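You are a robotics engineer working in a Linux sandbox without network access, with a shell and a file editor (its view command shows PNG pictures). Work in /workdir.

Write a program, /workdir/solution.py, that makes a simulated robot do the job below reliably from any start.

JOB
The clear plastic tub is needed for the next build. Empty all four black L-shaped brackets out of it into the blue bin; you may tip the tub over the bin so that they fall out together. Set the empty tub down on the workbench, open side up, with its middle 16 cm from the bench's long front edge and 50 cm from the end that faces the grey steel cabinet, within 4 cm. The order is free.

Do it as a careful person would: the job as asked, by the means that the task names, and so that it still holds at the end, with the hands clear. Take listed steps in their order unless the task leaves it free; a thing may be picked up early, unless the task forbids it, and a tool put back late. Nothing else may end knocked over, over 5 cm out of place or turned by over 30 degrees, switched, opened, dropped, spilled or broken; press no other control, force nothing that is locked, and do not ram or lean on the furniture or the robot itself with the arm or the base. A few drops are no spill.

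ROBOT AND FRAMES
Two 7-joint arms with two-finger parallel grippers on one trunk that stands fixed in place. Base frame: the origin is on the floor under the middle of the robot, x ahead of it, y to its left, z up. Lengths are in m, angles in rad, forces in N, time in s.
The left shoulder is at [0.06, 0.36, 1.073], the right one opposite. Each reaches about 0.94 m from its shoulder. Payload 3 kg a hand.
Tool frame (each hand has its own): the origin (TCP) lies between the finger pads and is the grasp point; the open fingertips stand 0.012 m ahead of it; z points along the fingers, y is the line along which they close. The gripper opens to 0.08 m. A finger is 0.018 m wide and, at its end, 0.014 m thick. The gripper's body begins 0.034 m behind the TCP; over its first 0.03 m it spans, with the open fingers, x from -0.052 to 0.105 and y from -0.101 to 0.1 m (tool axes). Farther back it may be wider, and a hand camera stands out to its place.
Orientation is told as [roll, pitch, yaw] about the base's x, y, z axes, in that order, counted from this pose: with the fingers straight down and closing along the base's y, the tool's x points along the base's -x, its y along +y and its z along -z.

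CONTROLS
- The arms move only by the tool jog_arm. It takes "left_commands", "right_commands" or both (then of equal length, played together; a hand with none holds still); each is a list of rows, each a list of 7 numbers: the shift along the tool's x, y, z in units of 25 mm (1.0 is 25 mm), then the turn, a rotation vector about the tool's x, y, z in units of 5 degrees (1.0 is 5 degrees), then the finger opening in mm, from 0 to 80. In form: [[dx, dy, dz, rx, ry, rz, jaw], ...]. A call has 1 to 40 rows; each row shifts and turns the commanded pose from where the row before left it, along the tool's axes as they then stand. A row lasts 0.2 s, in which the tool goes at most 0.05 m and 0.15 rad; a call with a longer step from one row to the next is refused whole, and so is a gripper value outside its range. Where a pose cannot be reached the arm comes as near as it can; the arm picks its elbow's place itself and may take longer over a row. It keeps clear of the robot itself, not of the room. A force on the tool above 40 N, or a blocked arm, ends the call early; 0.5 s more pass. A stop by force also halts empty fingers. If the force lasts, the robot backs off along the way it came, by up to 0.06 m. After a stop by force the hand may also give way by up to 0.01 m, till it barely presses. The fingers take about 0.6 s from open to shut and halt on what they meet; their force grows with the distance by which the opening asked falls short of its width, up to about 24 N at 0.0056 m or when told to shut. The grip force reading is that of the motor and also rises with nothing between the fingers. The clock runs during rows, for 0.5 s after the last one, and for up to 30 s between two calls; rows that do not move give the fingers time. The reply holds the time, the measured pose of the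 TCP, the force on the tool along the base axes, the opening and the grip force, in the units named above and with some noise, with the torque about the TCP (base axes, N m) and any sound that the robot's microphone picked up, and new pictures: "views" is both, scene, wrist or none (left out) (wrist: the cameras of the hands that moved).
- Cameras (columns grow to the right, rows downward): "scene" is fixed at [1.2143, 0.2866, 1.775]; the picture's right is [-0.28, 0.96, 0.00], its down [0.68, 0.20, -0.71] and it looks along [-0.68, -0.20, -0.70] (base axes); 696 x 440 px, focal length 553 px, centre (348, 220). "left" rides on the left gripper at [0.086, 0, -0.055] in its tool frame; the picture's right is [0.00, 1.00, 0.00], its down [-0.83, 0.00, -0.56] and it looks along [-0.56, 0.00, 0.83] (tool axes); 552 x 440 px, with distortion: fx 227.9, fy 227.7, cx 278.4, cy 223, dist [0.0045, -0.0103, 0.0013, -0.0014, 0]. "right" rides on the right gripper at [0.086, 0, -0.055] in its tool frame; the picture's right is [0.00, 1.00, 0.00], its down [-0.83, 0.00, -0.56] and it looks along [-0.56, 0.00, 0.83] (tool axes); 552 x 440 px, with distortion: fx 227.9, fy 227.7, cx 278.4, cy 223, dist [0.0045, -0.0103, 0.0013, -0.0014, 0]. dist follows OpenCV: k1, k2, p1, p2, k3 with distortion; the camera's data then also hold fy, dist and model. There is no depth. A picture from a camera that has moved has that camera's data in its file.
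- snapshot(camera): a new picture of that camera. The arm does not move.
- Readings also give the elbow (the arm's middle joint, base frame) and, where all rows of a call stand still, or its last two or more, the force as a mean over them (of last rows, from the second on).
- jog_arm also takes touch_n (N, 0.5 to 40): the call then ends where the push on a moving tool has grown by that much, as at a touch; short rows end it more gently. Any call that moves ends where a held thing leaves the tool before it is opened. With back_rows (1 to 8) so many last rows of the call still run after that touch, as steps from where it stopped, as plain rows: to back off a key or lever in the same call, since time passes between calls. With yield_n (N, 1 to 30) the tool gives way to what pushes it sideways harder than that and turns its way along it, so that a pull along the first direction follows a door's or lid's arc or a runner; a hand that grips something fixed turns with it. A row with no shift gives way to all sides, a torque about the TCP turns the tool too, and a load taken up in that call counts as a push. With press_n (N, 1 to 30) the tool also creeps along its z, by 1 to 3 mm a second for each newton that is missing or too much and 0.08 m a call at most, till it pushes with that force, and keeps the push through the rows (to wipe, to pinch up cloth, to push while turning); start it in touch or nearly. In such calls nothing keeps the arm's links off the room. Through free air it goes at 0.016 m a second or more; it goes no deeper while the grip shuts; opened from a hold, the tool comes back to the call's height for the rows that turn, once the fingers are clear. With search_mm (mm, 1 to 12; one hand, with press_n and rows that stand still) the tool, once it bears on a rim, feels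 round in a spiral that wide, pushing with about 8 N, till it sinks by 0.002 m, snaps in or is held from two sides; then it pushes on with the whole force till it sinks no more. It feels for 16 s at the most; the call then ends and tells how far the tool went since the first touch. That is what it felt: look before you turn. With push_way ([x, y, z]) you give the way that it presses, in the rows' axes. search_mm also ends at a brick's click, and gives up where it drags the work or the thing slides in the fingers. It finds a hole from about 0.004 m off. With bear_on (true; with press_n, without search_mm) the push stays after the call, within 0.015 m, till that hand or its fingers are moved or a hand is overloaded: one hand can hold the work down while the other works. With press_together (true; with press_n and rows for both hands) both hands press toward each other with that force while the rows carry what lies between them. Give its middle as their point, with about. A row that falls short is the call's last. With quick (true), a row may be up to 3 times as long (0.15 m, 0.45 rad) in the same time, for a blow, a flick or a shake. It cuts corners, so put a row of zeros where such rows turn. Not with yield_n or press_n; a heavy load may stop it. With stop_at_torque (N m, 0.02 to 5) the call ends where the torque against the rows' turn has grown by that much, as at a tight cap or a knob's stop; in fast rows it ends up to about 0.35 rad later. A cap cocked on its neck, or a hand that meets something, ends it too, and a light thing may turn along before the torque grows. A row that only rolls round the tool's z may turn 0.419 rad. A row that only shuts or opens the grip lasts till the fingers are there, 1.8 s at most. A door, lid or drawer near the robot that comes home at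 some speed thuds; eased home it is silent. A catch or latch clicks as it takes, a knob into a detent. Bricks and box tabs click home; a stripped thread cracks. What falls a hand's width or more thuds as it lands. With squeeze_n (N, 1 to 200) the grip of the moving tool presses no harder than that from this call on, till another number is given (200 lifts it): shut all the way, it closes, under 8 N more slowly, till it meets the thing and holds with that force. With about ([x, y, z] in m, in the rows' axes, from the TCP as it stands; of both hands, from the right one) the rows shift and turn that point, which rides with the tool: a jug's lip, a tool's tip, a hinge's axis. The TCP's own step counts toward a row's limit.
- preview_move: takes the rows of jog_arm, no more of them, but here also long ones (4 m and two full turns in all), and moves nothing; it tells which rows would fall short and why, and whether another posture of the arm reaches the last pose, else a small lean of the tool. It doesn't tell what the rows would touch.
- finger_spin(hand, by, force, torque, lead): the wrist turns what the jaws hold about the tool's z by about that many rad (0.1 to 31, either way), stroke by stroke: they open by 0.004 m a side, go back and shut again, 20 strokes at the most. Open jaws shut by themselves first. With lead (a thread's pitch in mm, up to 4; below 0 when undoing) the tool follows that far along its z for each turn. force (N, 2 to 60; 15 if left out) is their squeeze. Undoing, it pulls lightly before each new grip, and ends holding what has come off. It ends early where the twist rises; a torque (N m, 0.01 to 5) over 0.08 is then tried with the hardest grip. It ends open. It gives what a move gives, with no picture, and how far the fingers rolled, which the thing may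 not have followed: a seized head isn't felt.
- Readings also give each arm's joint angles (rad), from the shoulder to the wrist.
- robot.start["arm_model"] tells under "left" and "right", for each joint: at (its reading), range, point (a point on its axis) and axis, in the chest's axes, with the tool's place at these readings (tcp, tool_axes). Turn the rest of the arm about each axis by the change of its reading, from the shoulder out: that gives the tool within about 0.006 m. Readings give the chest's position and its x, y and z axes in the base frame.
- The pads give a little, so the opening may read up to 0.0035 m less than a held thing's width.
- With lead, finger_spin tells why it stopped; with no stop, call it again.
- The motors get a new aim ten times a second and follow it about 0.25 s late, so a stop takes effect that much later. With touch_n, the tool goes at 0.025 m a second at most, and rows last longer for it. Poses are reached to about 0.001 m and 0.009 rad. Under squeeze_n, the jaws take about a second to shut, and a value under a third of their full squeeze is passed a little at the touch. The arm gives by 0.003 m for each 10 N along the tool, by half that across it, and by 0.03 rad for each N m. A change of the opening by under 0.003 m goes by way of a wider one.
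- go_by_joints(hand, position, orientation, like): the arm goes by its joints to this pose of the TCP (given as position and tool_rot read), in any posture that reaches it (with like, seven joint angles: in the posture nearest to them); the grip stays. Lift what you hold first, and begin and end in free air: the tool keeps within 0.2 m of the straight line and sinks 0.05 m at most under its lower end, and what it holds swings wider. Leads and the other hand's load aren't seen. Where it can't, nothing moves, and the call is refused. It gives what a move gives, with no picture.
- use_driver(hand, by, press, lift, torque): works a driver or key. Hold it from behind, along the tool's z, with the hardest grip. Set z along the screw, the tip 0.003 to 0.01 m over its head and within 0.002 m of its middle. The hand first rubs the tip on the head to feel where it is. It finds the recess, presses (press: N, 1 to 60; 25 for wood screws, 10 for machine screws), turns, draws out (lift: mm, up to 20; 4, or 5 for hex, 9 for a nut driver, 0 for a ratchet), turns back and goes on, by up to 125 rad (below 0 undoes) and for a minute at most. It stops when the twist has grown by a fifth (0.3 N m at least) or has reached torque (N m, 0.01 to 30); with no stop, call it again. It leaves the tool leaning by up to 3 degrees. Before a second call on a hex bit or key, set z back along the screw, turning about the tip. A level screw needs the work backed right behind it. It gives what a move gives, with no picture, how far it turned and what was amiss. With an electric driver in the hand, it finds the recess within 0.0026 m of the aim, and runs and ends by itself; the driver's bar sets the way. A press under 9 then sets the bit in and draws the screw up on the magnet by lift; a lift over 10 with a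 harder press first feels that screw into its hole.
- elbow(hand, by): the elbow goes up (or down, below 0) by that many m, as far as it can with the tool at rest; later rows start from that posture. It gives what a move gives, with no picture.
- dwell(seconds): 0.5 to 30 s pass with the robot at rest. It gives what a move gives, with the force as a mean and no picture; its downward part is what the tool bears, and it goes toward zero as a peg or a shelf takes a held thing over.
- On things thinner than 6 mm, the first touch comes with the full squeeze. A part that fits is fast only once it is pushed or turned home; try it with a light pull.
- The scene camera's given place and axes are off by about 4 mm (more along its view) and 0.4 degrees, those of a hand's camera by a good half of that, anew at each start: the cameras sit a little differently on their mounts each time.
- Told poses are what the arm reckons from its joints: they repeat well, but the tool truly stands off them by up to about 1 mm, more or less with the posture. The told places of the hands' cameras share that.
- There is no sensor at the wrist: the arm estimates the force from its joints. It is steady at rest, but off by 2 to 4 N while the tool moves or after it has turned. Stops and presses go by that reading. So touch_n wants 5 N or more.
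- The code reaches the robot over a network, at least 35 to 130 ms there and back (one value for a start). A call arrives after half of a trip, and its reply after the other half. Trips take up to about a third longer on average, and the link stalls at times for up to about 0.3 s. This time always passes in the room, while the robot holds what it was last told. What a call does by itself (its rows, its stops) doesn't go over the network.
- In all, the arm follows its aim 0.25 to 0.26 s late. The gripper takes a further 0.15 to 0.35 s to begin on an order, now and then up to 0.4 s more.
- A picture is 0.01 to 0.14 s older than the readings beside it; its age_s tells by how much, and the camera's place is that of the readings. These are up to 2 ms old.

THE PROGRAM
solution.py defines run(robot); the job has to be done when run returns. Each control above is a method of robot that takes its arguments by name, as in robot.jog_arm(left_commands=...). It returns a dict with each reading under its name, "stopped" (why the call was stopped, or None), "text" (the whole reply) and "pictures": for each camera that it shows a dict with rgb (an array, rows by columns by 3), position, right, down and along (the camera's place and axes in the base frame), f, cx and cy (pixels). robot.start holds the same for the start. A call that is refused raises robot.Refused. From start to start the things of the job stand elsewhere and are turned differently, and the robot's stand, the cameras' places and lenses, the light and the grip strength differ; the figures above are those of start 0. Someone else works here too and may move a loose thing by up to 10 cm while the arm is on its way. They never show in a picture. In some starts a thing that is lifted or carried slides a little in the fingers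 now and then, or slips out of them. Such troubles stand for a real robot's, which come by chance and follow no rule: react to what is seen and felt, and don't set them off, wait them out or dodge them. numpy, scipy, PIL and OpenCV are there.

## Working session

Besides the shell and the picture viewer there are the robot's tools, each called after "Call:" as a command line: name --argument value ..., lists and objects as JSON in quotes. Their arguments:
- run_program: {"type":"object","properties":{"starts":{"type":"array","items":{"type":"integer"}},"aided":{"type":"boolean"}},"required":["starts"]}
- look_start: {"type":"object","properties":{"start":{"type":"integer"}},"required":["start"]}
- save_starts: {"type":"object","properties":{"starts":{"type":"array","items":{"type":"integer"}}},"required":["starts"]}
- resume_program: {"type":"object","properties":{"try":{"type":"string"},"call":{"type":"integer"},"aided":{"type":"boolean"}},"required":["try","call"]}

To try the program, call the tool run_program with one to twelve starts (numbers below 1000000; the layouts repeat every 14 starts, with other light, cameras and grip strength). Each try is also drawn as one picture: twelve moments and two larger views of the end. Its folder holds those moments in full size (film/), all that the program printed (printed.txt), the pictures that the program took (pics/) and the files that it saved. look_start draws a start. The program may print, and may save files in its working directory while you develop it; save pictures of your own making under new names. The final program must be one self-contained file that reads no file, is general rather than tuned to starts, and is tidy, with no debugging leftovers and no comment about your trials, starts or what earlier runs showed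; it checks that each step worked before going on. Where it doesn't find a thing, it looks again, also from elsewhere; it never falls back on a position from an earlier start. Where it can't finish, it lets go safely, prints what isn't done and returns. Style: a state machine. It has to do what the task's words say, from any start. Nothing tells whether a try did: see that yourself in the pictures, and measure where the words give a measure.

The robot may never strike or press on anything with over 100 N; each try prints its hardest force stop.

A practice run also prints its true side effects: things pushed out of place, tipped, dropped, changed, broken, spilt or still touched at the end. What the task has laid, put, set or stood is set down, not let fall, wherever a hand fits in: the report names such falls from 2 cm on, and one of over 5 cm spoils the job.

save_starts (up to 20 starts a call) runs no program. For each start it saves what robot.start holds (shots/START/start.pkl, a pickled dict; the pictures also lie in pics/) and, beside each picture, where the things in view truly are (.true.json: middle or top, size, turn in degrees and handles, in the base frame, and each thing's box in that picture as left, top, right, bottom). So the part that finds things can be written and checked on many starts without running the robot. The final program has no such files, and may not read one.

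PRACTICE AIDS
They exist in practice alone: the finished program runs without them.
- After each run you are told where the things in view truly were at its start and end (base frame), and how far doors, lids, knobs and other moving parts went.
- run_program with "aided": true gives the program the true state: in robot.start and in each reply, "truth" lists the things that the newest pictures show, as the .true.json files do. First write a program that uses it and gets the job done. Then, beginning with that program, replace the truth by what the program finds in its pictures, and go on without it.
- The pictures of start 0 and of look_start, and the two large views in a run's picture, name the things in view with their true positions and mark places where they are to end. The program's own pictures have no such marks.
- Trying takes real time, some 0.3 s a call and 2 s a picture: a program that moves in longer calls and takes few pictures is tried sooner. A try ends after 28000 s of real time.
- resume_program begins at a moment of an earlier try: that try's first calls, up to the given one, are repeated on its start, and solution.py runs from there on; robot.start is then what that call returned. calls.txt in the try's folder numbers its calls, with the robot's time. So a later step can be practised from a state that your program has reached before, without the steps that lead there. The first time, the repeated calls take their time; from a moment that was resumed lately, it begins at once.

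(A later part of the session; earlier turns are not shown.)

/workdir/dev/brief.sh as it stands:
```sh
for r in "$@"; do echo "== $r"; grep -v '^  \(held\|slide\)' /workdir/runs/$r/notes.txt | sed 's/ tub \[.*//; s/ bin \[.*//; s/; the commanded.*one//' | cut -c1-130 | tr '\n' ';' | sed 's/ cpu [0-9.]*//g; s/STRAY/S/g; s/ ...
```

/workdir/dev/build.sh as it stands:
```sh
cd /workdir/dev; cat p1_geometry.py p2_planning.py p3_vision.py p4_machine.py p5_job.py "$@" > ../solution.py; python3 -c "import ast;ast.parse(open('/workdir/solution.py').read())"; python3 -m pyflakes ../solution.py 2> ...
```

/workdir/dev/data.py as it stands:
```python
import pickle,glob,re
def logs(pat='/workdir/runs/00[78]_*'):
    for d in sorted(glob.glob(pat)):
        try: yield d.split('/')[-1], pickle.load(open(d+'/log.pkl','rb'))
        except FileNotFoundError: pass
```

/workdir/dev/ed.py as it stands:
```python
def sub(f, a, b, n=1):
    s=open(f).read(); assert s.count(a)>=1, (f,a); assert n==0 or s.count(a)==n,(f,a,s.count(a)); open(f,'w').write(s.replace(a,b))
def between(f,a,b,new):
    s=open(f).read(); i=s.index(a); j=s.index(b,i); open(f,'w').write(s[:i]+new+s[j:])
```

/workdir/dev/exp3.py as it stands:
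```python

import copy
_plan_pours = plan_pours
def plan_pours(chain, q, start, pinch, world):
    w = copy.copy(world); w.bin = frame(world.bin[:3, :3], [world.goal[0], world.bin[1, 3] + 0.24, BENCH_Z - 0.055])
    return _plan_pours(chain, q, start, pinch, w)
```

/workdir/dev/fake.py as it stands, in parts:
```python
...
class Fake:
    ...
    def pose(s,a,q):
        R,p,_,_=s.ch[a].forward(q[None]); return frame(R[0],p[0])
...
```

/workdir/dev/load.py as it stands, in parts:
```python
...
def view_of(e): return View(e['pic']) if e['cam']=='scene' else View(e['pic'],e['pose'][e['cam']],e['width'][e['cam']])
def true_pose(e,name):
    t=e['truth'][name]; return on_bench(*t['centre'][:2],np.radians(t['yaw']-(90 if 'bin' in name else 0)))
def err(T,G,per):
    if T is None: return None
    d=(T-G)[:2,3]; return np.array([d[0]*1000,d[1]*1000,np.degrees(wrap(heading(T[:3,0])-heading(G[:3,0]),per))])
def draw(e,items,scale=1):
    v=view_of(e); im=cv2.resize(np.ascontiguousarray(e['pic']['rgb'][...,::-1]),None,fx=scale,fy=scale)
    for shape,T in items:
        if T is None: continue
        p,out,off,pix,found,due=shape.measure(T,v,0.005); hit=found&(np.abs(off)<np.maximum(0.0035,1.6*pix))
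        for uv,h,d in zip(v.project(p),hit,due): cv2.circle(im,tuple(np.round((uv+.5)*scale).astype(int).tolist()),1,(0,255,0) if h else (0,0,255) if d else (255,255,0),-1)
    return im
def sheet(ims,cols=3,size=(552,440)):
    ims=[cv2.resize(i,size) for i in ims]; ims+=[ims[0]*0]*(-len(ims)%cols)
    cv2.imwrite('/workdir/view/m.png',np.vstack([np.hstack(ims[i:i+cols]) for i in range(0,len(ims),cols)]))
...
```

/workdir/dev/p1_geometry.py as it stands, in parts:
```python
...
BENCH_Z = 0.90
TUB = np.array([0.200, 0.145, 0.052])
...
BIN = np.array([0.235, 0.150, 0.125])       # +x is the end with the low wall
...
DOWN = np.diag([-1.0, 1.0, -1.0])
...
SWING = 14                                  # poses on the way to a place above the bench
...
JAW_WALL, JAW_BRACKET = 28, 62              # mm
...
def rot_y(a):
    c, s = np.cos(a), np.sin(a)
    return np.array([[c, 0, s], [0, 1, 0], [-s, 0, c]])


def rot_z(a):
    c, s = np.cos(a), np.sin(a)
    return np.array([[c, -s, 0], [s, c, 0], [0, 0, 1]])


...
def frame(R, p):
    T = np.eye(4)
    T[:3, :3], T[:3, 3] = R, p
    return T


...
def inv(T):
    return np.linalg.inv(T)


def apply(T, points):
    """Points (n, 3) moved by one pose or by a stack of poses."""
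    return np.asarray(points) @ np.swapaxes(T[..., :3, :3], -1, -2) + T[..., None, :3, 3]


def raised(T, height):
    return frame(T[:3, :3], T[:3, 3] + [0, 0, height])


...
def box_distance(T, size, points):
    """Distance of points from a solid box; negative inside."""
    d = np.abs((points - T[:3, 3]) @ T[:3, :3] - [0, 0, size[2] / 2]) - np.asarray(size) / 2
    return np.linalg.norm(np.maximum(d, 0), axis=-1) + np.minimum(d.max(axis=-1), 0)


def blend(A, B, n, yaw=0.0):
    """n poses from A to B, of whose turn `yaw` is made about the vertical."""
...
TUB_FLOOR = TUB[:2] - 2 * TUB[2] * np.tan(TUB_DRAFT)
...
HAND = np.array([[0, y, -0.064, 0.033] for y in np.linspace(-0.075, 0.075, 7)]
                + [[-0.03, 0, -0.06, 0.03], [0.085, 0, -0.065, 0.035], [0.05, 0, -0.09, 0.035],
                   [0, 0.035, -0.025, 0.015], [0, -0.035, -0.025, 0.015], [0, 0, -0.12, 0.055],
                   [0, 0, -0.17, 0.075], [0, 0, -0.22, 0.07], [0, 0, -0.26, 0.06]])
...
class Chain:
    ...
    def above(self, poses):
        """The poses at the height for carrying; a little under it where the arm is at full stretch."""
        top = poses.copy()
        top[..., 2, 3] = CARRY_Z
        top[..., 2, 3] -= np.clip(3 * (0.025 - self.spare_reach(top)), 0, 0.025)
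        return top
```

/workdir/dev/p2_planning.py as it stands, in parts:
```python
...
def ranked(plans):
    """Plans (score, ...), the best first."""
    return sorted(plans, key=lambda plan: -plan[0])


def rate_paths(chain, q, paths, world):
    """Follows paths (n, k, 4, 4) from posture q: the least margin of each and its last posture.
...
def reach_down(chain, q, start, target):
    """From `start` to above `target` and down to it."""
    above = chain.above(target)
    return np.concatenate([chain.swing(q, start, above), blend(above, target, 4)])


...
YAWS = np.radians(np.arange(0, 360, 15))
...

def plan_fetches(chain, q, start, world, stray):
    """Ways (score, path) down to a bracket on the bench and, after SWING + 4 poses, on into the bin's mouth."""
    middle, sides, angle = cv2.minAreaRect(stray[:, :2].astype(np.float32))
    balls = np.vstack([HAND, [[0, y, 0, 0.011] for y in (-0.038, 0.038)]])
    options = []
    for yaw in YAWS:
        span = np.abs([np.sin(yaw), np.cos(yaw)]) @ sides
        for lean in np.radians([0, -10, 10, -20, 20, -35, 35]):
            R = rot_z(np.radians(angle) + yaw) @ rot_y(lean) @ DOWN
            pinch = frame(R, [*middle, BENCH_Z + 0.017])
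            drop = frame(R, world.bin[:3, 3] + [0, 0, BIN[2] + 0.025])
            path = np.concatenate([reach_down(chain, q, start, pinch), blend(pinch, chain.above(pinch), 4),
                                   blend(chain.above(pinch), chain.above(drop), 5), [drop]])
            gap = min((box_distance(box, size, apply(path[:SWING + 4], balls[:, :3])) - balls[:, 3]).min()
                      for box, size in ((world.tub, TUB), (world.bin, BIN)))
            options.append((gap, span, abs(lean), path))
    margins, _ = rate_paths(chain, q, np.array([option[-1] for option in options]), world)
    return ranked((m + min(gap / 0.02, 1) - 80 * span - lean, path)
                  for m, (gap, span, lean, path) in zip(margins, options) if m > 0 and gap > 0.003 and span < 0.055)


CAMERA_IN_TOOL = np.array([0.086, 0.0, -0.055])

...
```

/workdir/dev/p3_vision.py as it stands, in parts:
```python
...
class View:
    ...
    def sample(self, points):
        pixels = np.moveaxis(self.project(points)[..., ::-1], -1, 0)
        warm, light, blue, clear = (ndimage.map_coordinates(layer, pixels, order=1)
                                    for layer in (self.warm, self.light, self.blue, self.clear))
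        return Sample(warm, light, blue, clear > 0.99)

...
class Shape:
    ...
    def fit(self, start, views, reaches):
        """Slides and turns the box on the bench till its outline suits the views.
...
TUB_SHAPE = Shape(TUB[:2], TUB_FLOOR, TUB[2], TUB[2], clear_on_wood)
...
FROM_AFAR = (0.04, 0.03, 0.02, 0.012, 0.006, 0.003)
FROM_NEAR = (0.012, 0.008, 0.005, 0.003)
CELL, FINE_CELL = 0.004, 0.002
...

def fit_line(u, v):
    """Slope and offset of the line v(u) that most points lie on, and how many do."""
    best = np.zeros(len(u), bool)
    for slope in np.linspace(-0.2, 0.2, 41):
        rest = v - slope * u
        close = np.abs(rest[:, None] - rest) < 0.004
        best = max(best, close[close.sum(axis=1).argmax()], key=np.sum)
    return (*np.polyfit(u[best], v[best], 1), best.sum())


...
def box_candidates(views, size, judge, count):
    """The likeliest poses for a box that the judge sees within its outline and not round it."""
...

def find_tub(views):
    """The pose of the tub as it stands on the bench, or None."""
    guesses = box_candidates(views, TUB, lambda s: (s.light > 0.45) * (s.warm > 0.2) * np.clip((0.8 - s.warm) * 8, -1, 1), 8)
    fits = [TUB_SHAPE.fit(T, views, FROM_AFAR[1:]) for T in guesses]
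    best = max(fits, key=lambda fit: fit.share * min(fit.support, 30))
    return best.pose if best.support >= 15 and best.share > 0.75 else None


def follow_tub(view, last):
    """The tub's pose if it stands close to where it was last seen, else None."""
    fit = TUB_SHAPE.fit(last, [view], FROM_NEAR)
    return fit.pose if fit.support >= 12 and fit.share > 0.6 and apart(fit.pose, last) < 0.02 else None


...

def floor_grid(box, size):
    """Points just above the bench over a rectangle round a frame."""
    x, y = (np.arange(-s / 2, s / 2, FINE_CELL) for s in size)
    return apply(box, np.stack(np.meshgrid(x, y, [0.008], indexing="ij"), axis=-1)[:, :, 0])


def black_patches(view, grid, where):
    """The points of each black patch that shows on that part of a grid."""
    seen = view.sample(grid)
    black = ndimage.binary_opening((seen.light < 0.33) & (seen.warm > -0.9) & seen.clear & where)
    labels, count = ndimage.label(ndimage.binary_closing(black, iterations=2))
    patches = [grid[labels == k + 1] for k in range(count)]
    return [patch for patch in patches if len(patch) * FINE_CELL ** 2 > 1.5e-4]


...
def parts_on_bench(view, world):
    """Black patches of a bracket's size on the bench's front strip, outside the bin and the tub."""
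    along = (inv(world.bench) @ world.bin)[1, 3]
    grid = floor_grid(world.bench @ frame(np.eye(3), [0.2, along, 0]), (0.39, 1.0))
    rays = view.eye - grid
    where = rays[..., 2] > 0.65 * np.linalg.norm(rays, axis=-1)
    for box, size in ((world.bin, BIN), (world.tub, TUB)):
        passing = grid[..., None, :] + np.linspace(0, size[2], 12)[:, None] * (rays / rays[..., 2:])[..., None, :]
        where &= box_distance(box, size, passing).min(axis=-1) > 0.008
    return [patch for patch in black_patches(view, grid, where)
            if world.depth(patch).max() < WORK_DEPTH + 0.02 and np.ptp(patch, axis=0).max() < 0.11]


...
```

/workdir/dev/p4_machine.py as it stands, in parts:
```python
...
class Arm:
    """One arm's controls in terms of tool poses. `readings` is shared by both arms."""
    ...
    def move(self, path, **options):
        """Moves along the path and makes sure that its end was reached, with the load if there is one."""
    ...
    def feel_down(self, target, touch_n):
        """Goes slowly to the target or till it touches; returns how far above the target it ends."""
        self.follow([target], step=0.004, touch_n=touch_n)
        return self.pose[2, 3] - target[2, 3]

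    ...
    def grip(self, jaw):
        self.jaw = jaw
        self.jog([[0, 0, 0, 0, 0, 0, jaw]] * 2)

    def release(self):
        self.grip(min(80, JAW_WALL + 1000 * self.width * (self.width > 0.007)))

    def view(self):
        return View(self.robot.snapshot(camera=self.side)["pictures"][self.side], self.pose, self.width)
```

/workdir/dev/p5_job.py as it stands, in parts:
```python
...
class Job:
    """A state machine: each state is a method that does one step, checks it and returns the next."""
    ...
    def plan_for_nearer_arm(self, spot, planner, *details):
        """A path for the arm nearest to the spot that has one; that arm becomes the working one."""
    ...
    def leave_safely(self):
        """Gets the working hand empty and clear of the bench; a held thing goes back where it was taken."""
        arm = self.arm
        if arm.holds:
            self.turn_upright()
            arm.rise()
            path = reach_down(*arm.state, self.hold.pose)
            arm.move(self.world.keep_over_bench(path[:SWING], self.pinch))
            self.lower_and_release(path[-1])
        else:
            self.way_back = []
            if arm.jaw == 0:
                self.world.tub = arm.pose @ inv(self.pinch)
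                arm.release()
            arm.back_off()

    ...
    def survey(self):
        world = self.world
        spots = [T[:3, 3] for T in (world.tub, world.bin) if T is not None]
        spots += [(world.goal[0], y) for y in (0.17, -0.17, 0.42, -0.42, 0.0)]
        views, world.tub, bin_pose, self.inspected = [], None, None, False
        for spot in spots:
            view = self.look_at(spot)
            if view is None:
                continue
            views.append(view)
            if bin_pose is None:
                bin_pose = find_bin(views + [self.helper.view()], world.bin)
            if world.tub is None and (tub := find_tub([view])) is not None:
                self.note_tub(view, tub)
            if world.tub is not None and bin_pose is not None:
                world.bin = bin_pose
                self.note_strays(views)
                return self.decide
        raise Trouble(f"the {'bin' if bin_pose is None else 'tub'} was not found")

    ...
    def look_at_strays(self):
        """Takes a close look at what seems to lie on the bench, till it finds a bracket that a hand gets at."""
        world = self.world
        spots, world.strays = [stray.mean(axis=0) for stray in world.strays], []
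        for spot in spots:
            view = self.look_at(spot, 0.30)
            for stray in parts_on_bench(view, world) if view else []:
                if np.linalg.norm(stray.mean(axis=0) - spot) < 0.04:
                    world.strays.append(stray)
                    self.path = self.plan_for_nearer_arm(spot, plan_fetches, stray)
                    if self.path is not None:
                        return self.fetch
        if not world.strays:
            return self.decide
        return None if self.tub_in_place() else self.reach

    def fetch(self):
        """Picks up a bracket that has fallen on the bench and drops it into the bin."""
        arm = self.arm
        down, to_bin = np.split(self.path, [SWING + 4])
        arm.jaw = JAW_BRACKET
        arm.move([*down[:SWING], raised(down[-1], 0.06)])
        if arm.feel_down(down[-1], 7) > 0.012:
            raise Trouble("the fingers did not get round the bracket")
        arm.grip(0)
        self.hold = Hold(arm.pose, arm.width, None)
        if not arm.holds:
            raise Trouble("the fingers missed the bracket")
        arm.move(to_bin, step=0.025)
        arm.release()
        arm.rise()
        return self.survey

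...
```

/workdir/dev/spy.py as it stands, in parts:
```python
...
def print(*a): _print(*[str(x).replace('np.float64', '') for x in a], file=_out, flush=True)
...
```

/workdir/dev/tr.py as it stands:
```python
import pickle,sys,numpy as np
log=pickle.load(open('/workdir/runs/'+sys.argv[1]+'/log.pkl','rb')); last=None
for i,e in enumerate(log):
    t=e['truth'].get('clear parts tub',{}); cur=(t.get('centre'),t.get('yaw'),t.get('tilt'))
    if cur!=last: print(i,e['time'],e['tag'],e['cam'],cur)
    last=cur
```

Call:
run_program --starts '[41,46]' --aided true

```text
start 41: the program ran to its end; ended at 330 s after 152 calls; force stops 0; side effects: none; picture: runs/015_start41/film.png
truly, at the start (base frame, m): short camera bracket middle [0.664, 0.327, 0.917], turned -163.0 degrees; parts bin middle [0.718, 0.005, 0.962], turned 167.0 degrees; long camera bracket middle [0.588, 0.304, 0.917], turned -163.0 degrees; tiny camera bracket middle [0.603, 0.254, 0.917], turned -163.0 degrees; medium camera bracket middle [0.679, 0.278, 0.917], turned -163.0 degrees; clear parts tub middle [0.633, 0.292, 0.926], turned -163.0 degrees; workbench front strip top [0.69, 0.07, 0.9], turned -90.0 degrees
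truly, at the end (base frame, m): short camera bracket middle [0.685, -0.002, 0.917], turned -43.0 degrees; parts bin middle [0.718, 0.005, 0.962], turned 167.0 degrees; long camera bracket middle [0.64, 0.1, 0.913], turned 60.0 degrees; tiny camera bracket middle [0.761, 0.069, 0.917], turned 97.0 degrees; medium camera bracket middle [0.722, 0.016, 0.917], turned -90.0 degrees; clear parts tub middle [0.707, -0.275, 0.926], turned -180.0 degrees; workbench front strip top [0.69, 0.07, 0.9], turned -90.0 degrees
truly, parts that move: bench scale tare button slides from 0 (shut) to 2 (open) mm: -0 at the start, -0 to -0 on the way, -0 at the end; shrink sleeve slides from -12 (shut) to 76 (open) mm: -0 at the start, -0 to -0 on the way, -0 at the end; near jig screw turns from 0 (shut) to 612 (open) degrees: 0 at the start, 0 to 0 on the way, 0 at the end

start 46: the program ran to its end; ended at 357 s after 201 calls; force stops 0; side effects: none; picture: runs/015_start46/film.png
truly, at the start (base frame, m): short camera bracket middle [0.681, 0.244, 0.917], turned 99.0 degrees; parts bin middle [0.728, 0.074, 0.962], turned 90.0 degrees; long camera bracket middle [0.669, 0.323, 0.917], turned 99.0 degrees; tiny camera bracket middle [0.617, 0.315, 0.917], turned 99.0 degrees; medium camera bracket middle [0.629, 0.236, 0.917], turned 99.0 degrees; clear parts tub middle [0.65, 0.28, 0.926], turned 99.0 degrees; workbench front strip top [0.69, 0.07, 0.9], turned -90.0 degrees
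truly, at the end (base frame, m): short camera bracket middle [0.739, 0.264, 0.913], turned 43.0 degrees; parts bin middle [0.728, 0.074, 0.962], turned 90.0 degrees; long camera bracket middle [0.675, 0.289, 0.913], turned 9.0 degrees; tiny camera bracket middle [0.676, 0.179, 0.912], turned -107.0 degrees; medium camera bracket middle [0.727, 0.1, 0.919], turned 97.0 degrees; clear parts tub middle [0.708, -0.269, 0.926], turned -180.0 degrees; workbench front strip top [0.69, 0.07, 0.9], turned -90.0 degrees
truly, parts that move: bench scale tare button slides from 0 (shut) to 2 (open) mm: -0 at the start, -0 to -0 on the way, -0 at the end; shrink sleeve slides from -12 (shut) to 76 (open) mm: -0 at the start, -0 to -0 on the way, -0 at the end; outer jig screw turns from 0 (shut) to 612 (open) degrees: 0 at the start, 0 to 0 on the way, 0 at the end
```

```bash
cd /workdir/dev; sh brief.sh 015_start41 015_start46
```

```text
== 015_start41
find_bench r t 8.7 goal [-3. -3.];survey r t 30.3 ;reach l t 40.1 ;take l t 49.7 ;carry l t 56.5 ;pour l t 72.4 ;put_down l t 89.5 ;reach r t 98.9 ;take r t 108.4 ;put_down r t 121.8 ;inspect r t 139.8 SSSSSSS;look_at_strays l t 150.5 S; !! STOP fetch None ['heard: thud'] t 170.7 w 0.0567 [0.7178, 0.0091, 1.0513];fetch l t 171.9 S;survey r t 180.2 ;inspect r t 198.8 SSSSS;look_at_strays l t 208.7 S; !! STOP fetch None ['heard: thud'] t 229.5 w 0.0545 [0.7163, 0.0084, 1.0503];fetch l t 230.5 S;survey r t 238.8 ;inspect r t 257.3 SSS;look_at_strays l t 267.1 S; !! STOP fetch None ['heard: thud'] t 284.4 w 0.0554 [0.7157, 0.0097, 1.05];fetch l t 285.5 S;survey r t 293.8 ;inspect r t 312.1 S;look_at_strays r t 326.4 S;Not done: not all brackets were seen to be in the bin.;give_up r t 330.0 S;END False troubles 0 t 330.0;
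== 015_start46
find_bench r t 8.5 goal [-0. 3.];survey l t 20.4 ;reach l t 25.5 ;take l t 34.1 ;carry l t 37.8 ;pour l t 53.1 ;put_down l t 69.7 ;reach r t 78.7 ;take r t 87.4 ;put_down r t 100.3 ;inspect r t 115.2 SSSSSSS;look_at_strays l t 124.6 S; !! STOP fetch None ['heard: thud'] t 141.3 w 0.0512 [0.7292, 0.0788, 1.0503];fetch l t 142.4 S;survey r t 150.8 ;inspect r t 168.9 SSSSS;look_at_strays l t 178.3 S;fetch l t 191.4 S;Trouble: the fingers missed the bracket;recover l t 195.1 S;survey l t 199.7 SSS;reach l t 199.7 SSS;Trouble: no hand reaches the tub;recover l t 202.3 SSS;survey l t 204.9 SS;look_at_strays l t 208.9 S; !! STOP fetch stopped in row 2 (left hand): the held thing left the tool [] t 219.1 w 0.0 [0.6738, 0.293, 0.9163];fetch l t 219.1 S;Trouble: the fingers missed the bracket;recover l t 222.7 S;survey l t 227.3 SSS;reach l t 227.3 SSS;Trouble: no hand reaches the tub;recover l t 229.7 SSS;survey l t 232.4 SS;look_at_strays l t 236.3 S;fetch l t 246.8 S;Trouble: the fingers missed the bracket;recover l t 250.5 S;survey l t 255.2 SSS;look_at_strays l t 259.0 S;fetch l t 269.2 S;Trouble: the fingers missed the bracket;recover l t 272.9 S;survey l t 277.6 SSS;reach l t 277.6 SSS;Trouble: no hand reaches the tub;recover l t 279.9 SSS;survey l t 282.6 SS;look_at_strays l t 286.3 S;fetch l t 296.4 S;Trouble: the fingers missed the bracket;recover l t 300.1 S;survey l t 308.2 SSSSS;look_at_strays l t 311.6 S;fetch l t 321.9 S;Trouble: the fingers missed the bracket;recover l t 325.8 S;survey l t 330.4 SSS;reach l t 330.4 SSS;Trouble: no hand reaches the tub;recover l t 332.7 SSS;survey l t 335.3 SS;look_at_strays l t 339.0 S;fetch l t 349.2 S;Trouble: the fingers missed the bracket;Not done: not all brackets were seen to be in the bin.;Not done: the tub does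 not stand at its place.;give_up l t 356.9 S;END False troubles 11 t 356.9;
```

```bash
cd /workdir/dev; cat > dbg10.py <<'E'
exec(open('load.py').read())
log=pickle.load(open('/workdir/runs/015_start46/log.pkl','rb')); ims=[]
for i,e in enumerate(log):
    if e['tag']=='survey' and e['cam']==e['side'] and 195<e['time']<206 or e['tag']=='look_at_strays' and 170<e['time']<180:
        v=view_of(e); T=find_tub([v]); 
        print(i,e['tag'],None if T is None else (T[:2,3].round(3),np.round(TUB_SHAPE.fit(T,[v],[.003])[1:],2)),[(n[:5],t['centre'],t['tilt']) for n,t in e['truth'].items() if 'brack' in n])
        ims.append(draw(e,[(TUB_SHAPE,T)]))
sheet(ims[:3])
E
python3 dbg10.py
```

```text
27 look_at_strays None [('short', [0.739, 0.264, 0.913], 0), ('long ', [0.676, 0.284, 0.913], 0), ('tiny ', [0.676, 0.179, 0.912], 90), ('mediu', [0.727, 0.1, 0.919], 90)]
28 survey (array([0.841, 0.076]), array([20.59,  0.81])) [('short', [0.739, 0.264, 0.913], 0), ('long ', [0.673, 0.293, 0.913], 0), ('tiny ', [0.676, 0.179, 0.912], 90), ('mediu', [0.727, 0.1, 0.919], 90)]
30 survey (array([0.653, 0.071]), array([22.  ,  0.97])) [('short', [0.739, 0.264, 0.913], 0), ('long ', [0.673, 0.293, 0.913], 0), ('tiny ', [0.676, 0.179, 0.912], 90), ('mediu', [0.727, 0.1, 0.919], 90)]
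```

View /workdir/view/m.png

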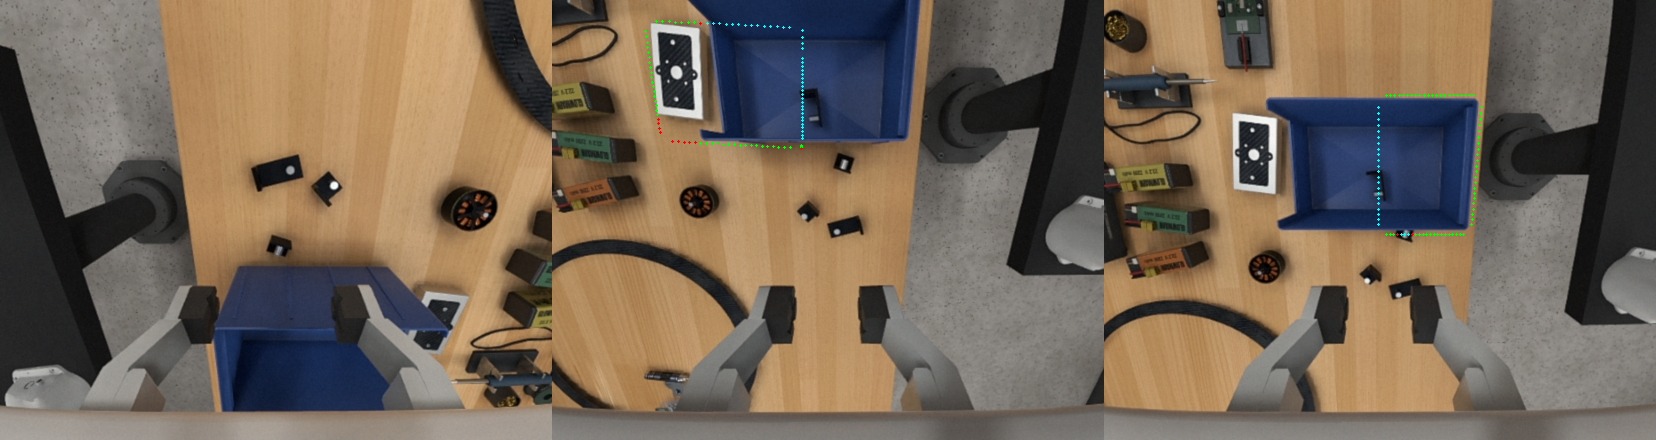

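```bash
cd /workdir/dev; python3 - <<'E'
from ed import *
f='p3_vision.py'
between(f,"def find_tub(views):","def follow_tub",'''def pale_inside(view, tub):
    """Whether the wood shows pale over most of a tub's floor."""
    seen = view.sample(floor_grid(tub, TUB_FLOOR))
    return (seen.clear & (seen.light > 0.45) & (seen.warm > 0.1) & (seen.warm < 0.8)).sum() > 0.5 * seen.clear.sum()


def find_tub(view):
    """The pose of the tub as it stands on the bench, or None."""
    guesses = box_candidates([view], TUB, lambda s: (s.light > 0.45) * (s.warm > 0.2) * np.clip((0.8 - s.warm) * 8, -1, 1), 8)
    fits = [TUB_SHAPE.fit(T, [view], FROM_AFAR[1:]) for T in guesses]
    fits = [fit for fit in fits if fit.support >= 15 and fit.share > 0.75 and pale_inside(view, fit.pose)]
    return max(fits, key=lambda fit: fit.share * min(fit.support, 30)).pose if fits else None


''')
s=open(f).read(); a=s.index("def floor_grid"); b=s.index("def black_patches"); fg=s[a:b]; s=s[:a]+s[b:]; s=s.replace("def fit_line",fg+"def fit_line"); open(f,'w').write(s)
sub('p5_job.py',"find_tub([view])","find_tub(view)")
sub('p5_job.py','''        if arm.feel_down(down[-1], 7) > 0.012:
''','''        if arm.feel_down(raised(down[-1], -0.006), 6) > 0.016:
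''')
sub('p5_job.py','''            if arm.jaw == 0:
                self.world.tub = arm.pose @ inv(self.pinch)
                arm.release()
''','''            if arm.jaw == 0:
                self.lost_at = arm.pose[:3, 3]
                arm.release()
''') if 0 else None
sub('p2_planning.py',"BENCH_Z + 0.017","BENCH_Z + 0.016")
E
cat > ev7.py <<'E'
exec(open('load.py').read())
import multiprocessing as mp
def one(name):
    log=pickle.load(open(name+'/log.pkl','rb')); out=[]
    for i,e in enumerate(log[:45]):
        if e['cam']=='scene' or e['holds'] or e['tag'] not in('survey','inspect','look_at_strays','find_bench') or e['cam']!=e['side']: continue
        v=view_of(e); T=find_tub(v); tt=e['truth'].get('clear parts tub')
        if tt is None: out.append((name[-11:],i,'none' if T is None else 'unknown',0)); continue
        G=true_pose(e,'clear parts tub'); d=round(float(np.linalg.norm(v.eye[:2]-G[:2,3])),2)
        out.append((name[-11:],i,'miss' if T is None else 'ok' if np.abs(err(T,G,np.pi)).max()<10 else 'WRONG',d))
    return out
import glob,collections
with mp.Pool(2) as p: R=sum(p.map(one,[d for a in sys.argv[1:] for d in sorted(glob.glob('/workdir/runs/'+a))],1),[])
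print(collections.Counter(r[2] for r in R)); print([r for r in R if r[2] in('WRONG','unknown') or r[2]=='miss' and r[3]<.3]); print('ok up to',max(r[3] for r in R if r[2]=='ok'))
E
OMP_NUM_THREADS=1 python3 ev7.py '011_*' '013_*' '014_*' '015_*'; sh build.sh spy.py exp3.py
```

```text
Counter({'ok': 134, 'miss': 47})
[('011_start31', 13, 'miss', 0.26)]
ok up to 0.42
1337 ../solution.py
```

Call:
run_program --starts '[46]' --aided true

```text
start 46: the program ran to its end; ended at 693 s after 321 calls; force stops 0; side effects: none; picture: runs/016_start46/film.png
truly, at the start (base frame, m): short camera bracket middle [0.681, 0.244, 0.917], turned 99.0 degrees; parts bin middle [0.728, 0.074, 0.962], turned 90.0 degrees; long camera bracket middle [0.669, 0.323, 0.917], turned 99.0 degrees; tiny camera bracket middle [0.617, 0.315, 0.917], turned 99.0 degrees; medium camera bracket middle [0.629, 0.236, 0.917], turned 99.0 degrees; clear parts tub middle [0.65, 0.28, 0.926], turned 99.0 degrees; workbench front strip top [0.69, 0.07, 0.9], turned -90.0 degrees
truly, at the end (base frame, m): short camera bracket middle [0.626, 0.329, 0.915], turned 99.0 degrees; parts bin middle [0.728, 0.074, 0.962], turned 90.0 degrees; long camera bracket middle [0.656, 0.353, 0.913], turned -21.0 degrees; tiny camera bracket middle [0.706, 0.197, 0.912], turned -148.0 degrees; medium camera bracket middle [0.634, 0.277, 0.913], turned -175.0 degrees; clear parts tub middle [0.708, -0.268, 0.926], turned -180.0 degrees; workbench front strip top [0.69, 0.07, 0.9], turned -90.0 degrees
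truly, parts that move: bench scale tare button slides from 0 (shut) to 2 (open) mm: -0 at the start, -0 to -0 on the way, -0 at the end; shrink sleeve slides from -12 (shut) to 76 (open) mm: -0 at the start, -0 to -0 on the way, -0 at the end; near jig screw turns from 0 (shut) to 612 (open) degrees: 0 at the start, 0 to 0 on the way, 0 at the end
```

```bash
cd /workdir/dev; sh brief.sh 016_start46
```

```text
== 016_start46
find_bench r t 8.5 goal [-1. 4.];survey l t 20.3 ;reach l t 25.4 ;take l t 34.1 ;carry l t 37.8 ;pour l t 53.1 ;put_down l t 69.4 ;reach r t 78.4 ;take r t 87.1 ;put_down r t 99.8 ;inspect r t 116.9 SSSSSS;look_at_strays l t 133.7 SS;fetch l t 141.6 SS;Trouble: the fingers did not get round the bracket;recover l t 143.7 SS;survey r t 152.2 ;inspect r t 170.4 SSSSSS;look_at_strays l t 187.3 SS;fetch l t 195.1 SS;Trouble: the fingers did not get round the bracket;recover l t 197.3 SS;survey r t 205.7 ;inspect r t 224.2 SSSSSS;look_at_strays l t 240.8 SS;fetch l t 251.7 SS;Trouble: the fingers did not get round the bracket;recover l t 254.1 SS;survey r t 262.7 ;inspect r t 281.0 SSSSSS;look_at_strays l t 300.2 SS;fetch l t 308.3 SS;Trouble: the fingers did not get round the bracket;recover l t 311.2 SS;survey r t 319.6 ;inspect r t 337.8 SSSSSS;look_at_strays l t 355.8 SS;fetch l t 363.8 SS;Trouble: the fingers did not get round the bracket;recover l t 366.1 SS;survey r t 375.3 ;inspect r t 395.9 SSSSS;look_at_strays l t 405.6 S;fetch l t 413.7 S;Trouble: the fingers did not get round the bracket;recover l t 416.6 S;survey r t 425.1 ;inspect r t 447.6 SSSSS;look_at_strays l t 457.1 S;fetch l t 464.9 S;Trouble: the fingers did not get round the bracket;recover l t 467.2 S;survey r t 477.2 ;inspect r t 499.9 SSSSS;look_at_strays l t 509.4 S;fetch l t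 518.0 S;Trouble: the fingers did not get round the bracket;recover l t 520.5 S;survey r t 530.5 ;inspect r t 549.6 SSSSSS;look_at_strays l t 567.1 SS;fetch l t 574.9 SS;Trouble: the fingers did not get round the bracket;recover l t 578.0 SS;survey r t 588.0 ;inspect r t 606.1 SSSSSS;look_at_strays l t 625.1 SS;fetch l t 633.1 SS;Trouble: the fingers did not get round the bracket;recover l t 635.3 SS;survey r t 643.7 ;inspect r t 665.5 SSSS;look_at_strays l t 675.1 S;fetch l t 685.8 S;Trouble: the fingers did not get round the bracket;Not done: not all brackets were seen to be in the bin.;give_up l t 693.3 S;END False troubles 11 t 693.3;
```

```bash
cd /workdir/dev; python3 - <<'E'
from ed import *
between('p2_planning.py',"def plan_fetches(","CAMERA_IN_TOOL = ",'''def narrowest_pinch(points, yaw):
    """Where fingers turned by `yaw` best close on these points and land beside them, and the width between."""
    along, across = np.moveaxis(np.abs((points - points[::2, None]) @ rot_z(yaw))[..., :2], -1, 0)
    between = (along < 0.014) & (across < 0.05)
    width = 2 * (across * between).max(axis=1)
    best = (width - 0.035 * (between & (along < 0.008)).sum(axis=1) * FINE_CELL ** 2 / (0.016 * 0.03)).argmin()
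    return points[2 * best, :2], width[best]


def plan_fetches(chain, q, start, world, points):
    """Ways (score, path) down to a bracket on the bench and, after SWING + 4 poses, on into the bin's mouth."""
    balls = np.vstack([HAND, [[0, y, 0, 0.011] for y in (-0.038, 0.038)]])
    options = []
    for yaw in YAWS:
        middle, width = narrowest_pinch(points, yaw)
        for lean in np.radians([0, -10, 10, -20, 20, -35, 35]):
            R = rot_z(yaw) @ rot_y(lean) @ DOWN
            pinch = frame(R, [*middle, BENCH_Z + 0.016])
            drop = frame(R, world.bin[:3, 3] + [0, 0, BIN[2] + 0.025])
            path = np.concatenate([reach_down(chain, q, start, pinch), blend(pinch, chain.above(pinch), 4),
                                   blend(chain.above(pinch), chain.above(drop), 5), [drop]])
            gap = min((box_distance(box, size, apply(path[:SWING + 4], balls[:, :3])) - balls[:, 3]).min()
                      for box, size in ((world.tub, TUB), (world.bin, BIN)))
            options.append((gap, width, abs(lean), path))
    margins, _ = rate_paths(chain, q, np.array([option[-1] for option in options]), world)
    return ranked((m + min(gap / 0.02, 1) - 80 * width - lean, path)
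                  for m, (gap, width, lean, path) in zip(margins, options) if m > 0 and gap > 0.003 and width < 0.052)


''')
sub('p2_planning.py',"    best = (width - 0.035 * (between & (along < 0.008)).sum(axis=1) * FINE_CELL ** 2 / (0.016 * 0.03)).argmin()\n",
"    filled = (between & (along < 0.008)).sum(axis=1) * FINE_CELL ** 2 / 0.016\n    best = (width - 1.3 * np.minimum(filled, 0.03)).argmin()\n")
between('p5_job.py',"            for stray in parts_on_bench(view, world) if view","        if not world.strays:",'''            near = [s for s in (parts_on_bench(view, world) if view else []) if np.linalg.norm(s.mean(axis=0) - spot) < 0.07]
            if near:
                world.strays += near
                self.path = self.plan_for_nearer_arm(spot, plan_fetches, np.vstack(near))
                if self.path is not None:
                    return self.fetch
''')
sub('p3_vision.py',"np.ptp(patch, axis=0).max() < 0.11","np.ptp(patch, axis=0).max() < 0.15")
E
sh build.sh spy.py exp3.py
```

```text
1346 ../solution.py
```

Call:
run_program --starts '[46]' --aided true

```text
start 46: the program ran to its end; ended at 318 s after 154 calls; force stops 0; side effects: none; picture: runs/017_start46/film.png
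truly, at the start (base frame, m): short camera bracket middle [0.681, 0.244, 0.917], turned 99.0 degrees; parts bin middle [0.728, 0.074, 0.962], turned 90.0 degrees; long camera bracket middle [0.669, 0.323, 0.917], turned 99.0 degrees; tiny camera bracket middle [0.617, 0.315, 0.917], turned 99.0 degrees; medium camera bracket middle [0.629, 0.236, 0.917], turned 99.0 degrees; clear parts tub middle [0.65, 0.28, 0.926], turned 99.0 degrees; workbench front strip top [0.69, 0.07, 0.9], turned -90.0 degrees
truly, at the end (base frame, m): short camera bracket middle [0.711, 0.178, 0.909], turned -9.0 degrees; parts bin middle [0.728, 0.074, 0.962], turned 90.0 degrees; long camera bracket middle [0.708, 0.046, 0.917], turned -65.0 degrees; tiny camera bracket middle [0.656, 0.073, 0.919], turned 145.0 degrees; medium camera bracket middle [0.758, 0.059, 0.917], turned -97.0 degrees; clear parts tub middle [0.709, -0.27, 0.926], turned 180.0 degrees; workbench front strip top [0.69, 0.07, 0.9], turned -90.0 degrees
truly, parts that move: bench scale tare button slides from 0 (shut) to 2 (open) mm: -0 at the start, -0 to -0 on the way, -0 at the end; shrink sleeve slides from -12 (shut) to 76 (open) mm: -0 at the start, -0 to -0 on the way, -0 at the end
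```

```bash
cd /workdir/dev; sh brief.sh 017_start46 | cut -c1-2500
```

```text
== 017_start46
find_bench r t 8.5 goal [-1. 3.];survey l t 20.3 ;reach l t 25.8 ;take l t 34.7 ;carry l t 38.6 ;pour l t 53.9 ;put_down l t 70.8 ;reach r t 79.8 ;take r t 88.5 ;put_down r t 101.2 ;inspect r t 118.2 SSSSSS;look_at_strays l t 127.7 S; !! STOP fetch None ['heard: thud'] t 144.8 w 0.0578 [0.7288, 0.0779, 1.0501];fetch l t 146.0 S;survey r t 154.4 ;inspect r t 170.8 SSSS;look_at_strays l t 180.5 S; !! STOP fetch None ['heard: thud'] t 197.6 w 0.052 [0.7277, 0.0751, 1.0497];fetch l t 198.7 S;survey r t 207.2 ;inspect r t 224.6 SSSS;look_at_strays l t 244.2 SS; !! STOP fetch None ['heard: thud'] t 261.7 w 0.0578 [0.7274, 0.0764, 1.0504];fetch l t 262.9 SS;survey r t 272.1 ;inspect r t 291.6 SS;look_at_strays r t 314.7 SS;Not done: not all brackets were seen to be in the bin.;give_up r t 318.2 SS;END False troubles 0 t 318.2;
```

```bash
cd /workdir/dev; cat > exp4.py <<'E'

_rise = Arm.rise; _n = [0]; _take = Job.take
def take(self):
    def rise(arm):
        Arm.rise = _rise; s = [0.025, 0.008, 0.025, 0, 0, 0, 0, 0][_n[0]]; _n[0] += 1
        if s:
            arm.grip(JAW_WALL); arm.move([arm.pose @ frame(np.eye(3), [0, 0, -s])], step=0.01); arm.grip(0); print('EMULATED slide', s, arm.width)
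        if _n[0] == 2:
            D = frame(rot_z(0.25), [0, 0, 0]); b = self.world.bin
            for o, k in ((self.world, 'bin'), (self, 'bin_seen')): setattr(o, k, frame(D[:3, :3] @ getattr(o, k)[:3, :3], getattr(o, k)[:3, 3] + [0.01, 0.07, 0]))
        _rise(arm)
    Arm.rise = rise
    try: return _take(self)
    finally: Arm.rise = _rise
Job.take = take
E
sh build.sh spy.py exp4.py
```

```text
1355 ../solution.py
```

Call:
run_program --starts '[45,47,48]' --aided true

```text
start 45: the program ran to its end; ended at 222 s after 143 calls; force stops 0; side effects: none; picture: runs/018_start45/film.png
truly, at the start (base frame, m): short camera bracket middle [0.608, 0.321, 0.917], turned -91.0 degrees; parts bin middle [0.634, -0.026, 0.962], turned 14.0 degrees; long camera bracket middle [0.608, 0.241, 0.917], turned -91.0 degrees; tiny camera bracket middle [0.66, 0.241, 0.917], turned -91.0 degrees; medium camera bracket middle [0.66, 0.321, 0.917], turned -91.0 degrees; clear parts tub middle [0.633, 0.281, 0.926], turned -91.0 degrees; workbench front strip top [0.64, 0.02, 0.9], turned -90.0 degrees
truly, at the end (base frame, m): short camera bracket middle [0.657, -0.02, 0.917], turned -33.0 degrees; parts bin middle [0.633, -0.026, 0.962], turned 14.0 degrees; long camera bracket middle [0.684, -0.07, 0.912], turned 104.0 degrees; tiny camera bracket middle [0.626, 0.013, 0.916], turned -155.0 degrees; medium camera bracket middle [0.614, -0.083, 0.913], turned 153.0 degrees; clear parts tub middle [0.662, -0.327, 0.926], turned 74.0 degrees; workbench front strip top [0.64, 0.02, 0.9], turned -90.0 degrees
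truly, parts that move: shrink sleeve slides from -12 (shut) to 76 (open) mm: -0 at the start, -0 to -0 on the way, -0 at the end; bench scale tare button slides from 0 (shut) to 2 (open) mm: -0 at the start, -0 to -0 on the way, -0 at the end; near jig screw turns from 0 (shut) to 612 (open) degrees: 0 at the start, 0 to 0 on the way, 0 at the end

start 47: the program ran to its end; ended at 278 s after 180 calls; force stops 0; side effects: none; picture: runs/018_start47/film.png
truly, at the start (base frame, m): short camera bracket middle [0.609, 0.196, 0.917], turned 0.0 degrees; parts bin middle [0.708, 0.013, 0.962], turned -104.0 degrees; long camera bracket middle [0.689, 0.196, 0.917], turned 0.0 degrees; tiny camera bracket middle [0.689, 0.248, 0.917], turned 0.0 degrees; medium camera bracket middle [0.609, 0.248, 0.917], turned 0.0 degrees; clear parts tub middle [0.649, 0.221, 0.926], turned 0.0 degrees; workbench front strip top [0.69, 0.07, 0.9], turned -90.0 degrees
truly, at the end (base frame, m): short camera bracket middle [0.614, -0.011, 0.913], turned -30.0 degrees; parts bin middle [0.708, 0.012, 0.962], turned -104.0 degrees; long camera bracket middle [0.641, 0.06, 0.919], turned 40.0 degrees; tiny camera bracket middle [0.645, 0.05, 0.916], turned -129.0 degrees; medium camera bracket middle [0.699, 0.03, 0.917], turned 11.0 degrees; clear parts tub middle [0.709, -0.267, 0.926], turned 90.0 degrees; workbench front strip top [0.69, 0.07, 0.9], turned -90.0 degrees
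truly, parts that move: bench scale tare button slides from 0 (shut) to 2 (open) mm: -0 at the start, -0 to -0 on the way, -0 at the end; outer jig screw turns from 0 (shut) to 612 (open) degrees: 0 at the start, 0 to 0 on the way, 0 at the end; near jig screw turns from 0 (shut) to 612 (open) degrees: 0 at the start, 0 to 0 on the way, 0 at the end; shrink sleeve slides from -12 (shut) to 76 (open) mm: -0 at the start, -0 to -0 on the way, -0 at the end

start 48: the program ran to its end; ended at 134 s after 92 calls; force stops 0; side effects: none; picture: runs/018_start48/film.png
truly, at the start (base frame, m): short camera bracket middle [0.696, 0.297, 0.917], turned 2.0 degrees; parts bin middle [0.684, 0.015, 0.962], turned 63.0 degrees; long camera bracket middle [0.776, 0.3, 0.917], turned 2.0 degrees; tiny camera bracket middle [0.774, 0.352, 0.917], turned 2.0 degrees; medium camera bracket middle [0.694, 0.349, 0.917], turned 2.0 degrees; clear parts tub middle [0.735, 0.324, 0.926], turned 2.0 degrees; workbench front strip top [0.69, 0.12, 0.9], turned -90.0 degrees
truly, at the end (base frame, m): parts bin middle [0.684, 0.015, 0.962], turned 63.0 degrees; clear parts tub middle [0.699, -0.22, 0.926], turned -15.0 degrees; workbench front strip top [0.69, 0.12, 0.9], turned -90.0 degrees
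truly, parts that move: bench scale tare button slides from 0 (shut) to 2 (open) mm: -0 at the start, -0 to -0 on the way, -0 at the end; near jig screw turns from 0 (shut) to 612 (open) degrees: 0 at the start, 0 to 0 on the way, 0 at the end; shrink sleeve slides from -12 (shut) to 76 (open) mm: -0 at the start, -0 to -0 on the way, -0 at the end
```

```bash
cd /workdir/dev; sh brief.sh 018_start45 018_start47 018_start48 | cut -c1-1500; grep -h 'slide [0-9]\|^find_bin' ../runs/018_*/notes.txt | cut -c1-90 | tr '\n' ';'
```

```text
== 018_start45
find_bench r t 8.4 goal [-1. -1.];survey l t 20.1 ;reach l t 25.2 ;EMULATED slide 0.025 0.0024;take l t 37.8 ;carry l t 37.8 ;Trouble: the tub has slid too far to be tipped;recover l t 51.5 ;survey l t 54.1 ;reach l t 59.3 ;EMULATED slide 0.008 0.0027;take l t 71.4 ;carry l t 77.9 ;pour l t 81.9 ;find_bin_again l t 85.9 ;carry l t 90.5 ;pour l t 106.3 ;put_down l t 121.6 ;reach r t 133.3 ;take r t 135.2 ;Trouble: the tub has moved;recover r t 137.3 ;survey l t 145.3 ;reach l t 149.9 ;EMULATED slide 0.025 0.0024;take l t 162.3 ;put_down l t 176.1 ;reach r t 187.9 ;take r t 196.9 ; !! STOP put_down None ['heard: thud'] t 204.7 w 0.0 [0.5856, -0.33, 0.989];put_down r t 204.7 ;Trouble: the right hand lost its hold;recover r t 208.0 ;survey r t 210.7 ;inspect r t 217.3 ;finish r t 222.1 ;Done: the brackets are in the bin and the empty tub stands at its place.;END True troubles 3 t 222.1;
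== 018_start47
find_bench r t 8.5 goal [-1. 2.];survey l t 20.7 ;reach l t 26.3 ;Trouble: the tub is not where it was;recover l t 27.6 ;survey l t 30.4 ;reach l t 35.9 ;EMULATED slide 0.025 0.0022; !! STOP take stopped in row 3 (left hand): the held thing left the tool [] t 49.2 w 0.0 [0.678, 0.2942, 1.0002];take l t 49.2 ;Trouble: the left hand lost its hold;recover l t 52.6 ;survey l t 55.4 ;reach l t 67.2 ;Trouble: the tub is not where it was;recover l t 68.6 ;survey l t 71.6 ;reach l t 83.4 ;EMULATED slide 0.008 0.0025;take l t 97.6 ;carry l t 101.4 ;pour l t 105.6 ;find_bin_again l t 110.0 ;carry l t 115.1 ;pour l t 119.2 ;Trouble: the tub has slid too far to be tipped;recover l t 137.0 ;survey l t 139.8 ;reach l t 145.4 ;EMULATED slide 0.025 0.0025;take l t 158.6 ;carry l t 158.6 ;Trouble: the tub has slid too far to be tipped;recover l t 172.2 ;survey l t 175.0 ;reach l t 180.8 ;take l t 190.1 ;carry l t 193.9 ;pour l t 209.7 ;put_down l t 224.2 ;reach r t 233.5 ;take r t 242.7 ;put_down r t 256.0 ;inspect r t 273.1 ;finish r t 278.0 ;Done: the brackets are in the bin and the empty tub stands at its place.;END True troubles 5 t 278.0;
== 018_start48
find_bench r t 8.4 goal [-2. -1.];survey l t 20.1 ;reach l t 25.5 ;EMULATED slide 0.025 0.0024;take l t 37.9 ;carry l t 37.9 ;Trouble: the tub has slid too far to be tipped;recover l t 51.1 ;survey l t 53.7 ;reach l t 59.1 ;EMULATED slide 0.008 0.0028;take l t 71.2 ;carry l t 75.0 ;pour l t 79.0 ;find_bin_again l t 82.8 ;carry l t 87.3 ;pour l t 103.2 ;put_down l t 117.6 ;inspect r t 128.8 ;finish r t 133.5 ;Done: the brackets are in the bin and the empty tub stands at its place.;END True troubles 1 t 133.5;
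EMULATED slide 0.025 0.0024;  slide 24.0 0.42000000000000026;EMULATED slide 0.008 0.0027;  slide 8.0 0.42000000000000026;  slide 8.5 0.42000000000000026;find_bin_again l t 85.9 cpu 0.8 loaded  bin [-2.  2.] -1;  slide 8.0 0.42000000000000026;  slide 8.5 0.42000000000000026;EMULATED slide 0.025 0.0024;EMULATED slide 0.025 0.0022;EMULATED slide 0.008 0.0025;  slide 7.4 0.3400000000000002;  slide 7.4 0.3400000000000002;  slide 11.9 0.3400000000000002;find_bin_again l t 110.0 cpu 0.8 loaded  bin [ 1. -3.] 0;  slide 7.4 0.3400000000000002;  slide 7.4 0.3400000000000002;  slide 23.0 0.3400000000000002;EMULATED slide 0.025 0.0025;  slide 34.0 0.5200000000000004;  slide 0.0 0.4920000000000003;  slide 0.0 0.4920000000000003;EMULATED slide 0.025 0.0024;  slide 26.1 0.4720000000000003;EMULATED slide 0.008 0.0028;  slide 7.7 0.4520000000000003;  slide 7.7 0.4520000000000003;  slide 8.2 0.4520000000000003;find_bin_again l t 82.8 cpu 0.7 loaded  bin [ 2. -1.] -1;  slide 7.7 0.4520000000000003;  slide 8.2 0.4520000000000003;  slide 7.7 0.4520000000000003;
```

```bash
cd /workdir/dev; python3 tr.py 018_start47 | head -8; cat > dbg11.py <<'E'
exec(open('load.py').read())
log=pickle.load(open('/workdir/runs/018_start47/log.pkl','rb')); ims=[]
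for i,e in enumerate(log[:22]):
    if e['tag']=='reach' and e['cam']==e['side']:
        v=view_of(e); f=TUB_SHAPE.fit(e['est']['tub'],[v],FROM_NEAR); print(i,e['time'],round(f.support,1),round(f.share,2),err(f.pose,true_pose(e,'clear parts tub'),np.pi).round(),err(e['est']['tub'],true_pose(e,'clear parts tub'),np.pi).round())
        ims.append(draw(e,[(TUB_SHAPE,f.pose)]))
sheet(ims[:3])
E
python3 dbg11.py
```

```text
0 8.5 find_bench right ([0.649, 0.221, 0.926], 0.0, 0)
11 43.9 take left ([0.649, 0.222, 0.926], 1.0, 0)
12 55.4 survey left ([0.65, 0.217, 0.926], -1.0, 0)
23 97.6 carry left ([0.649, 0.218, 1.089], -1.0, 2)
24 101.4 carry left ([0.715, 0.083, 1.109], 22.0, 1)
25 105.6 pour left ([0.782, 0.14, 1.157], 2.0, 63)
27 110.0 find_bin_again scene ([0.715, 0.084, 1.147], 22.0, 2)
32 115.1 carry left ([0.698, 0.015, 1.108], 2.0, 2)
4 26.3 22.0 0.56 [6. 3. 0.] [ 1.  3. -0.]
8 35.9 20.0 0.76 [2. 2. 0.] [3. 2. 1.]
15 67.2 22.0 0.55 [ 6. -2.  0.] [1. 1. 0.]
19 83.4 19.0 0.76 [1. 2. 0.] [ 3. -0.  0.]
```

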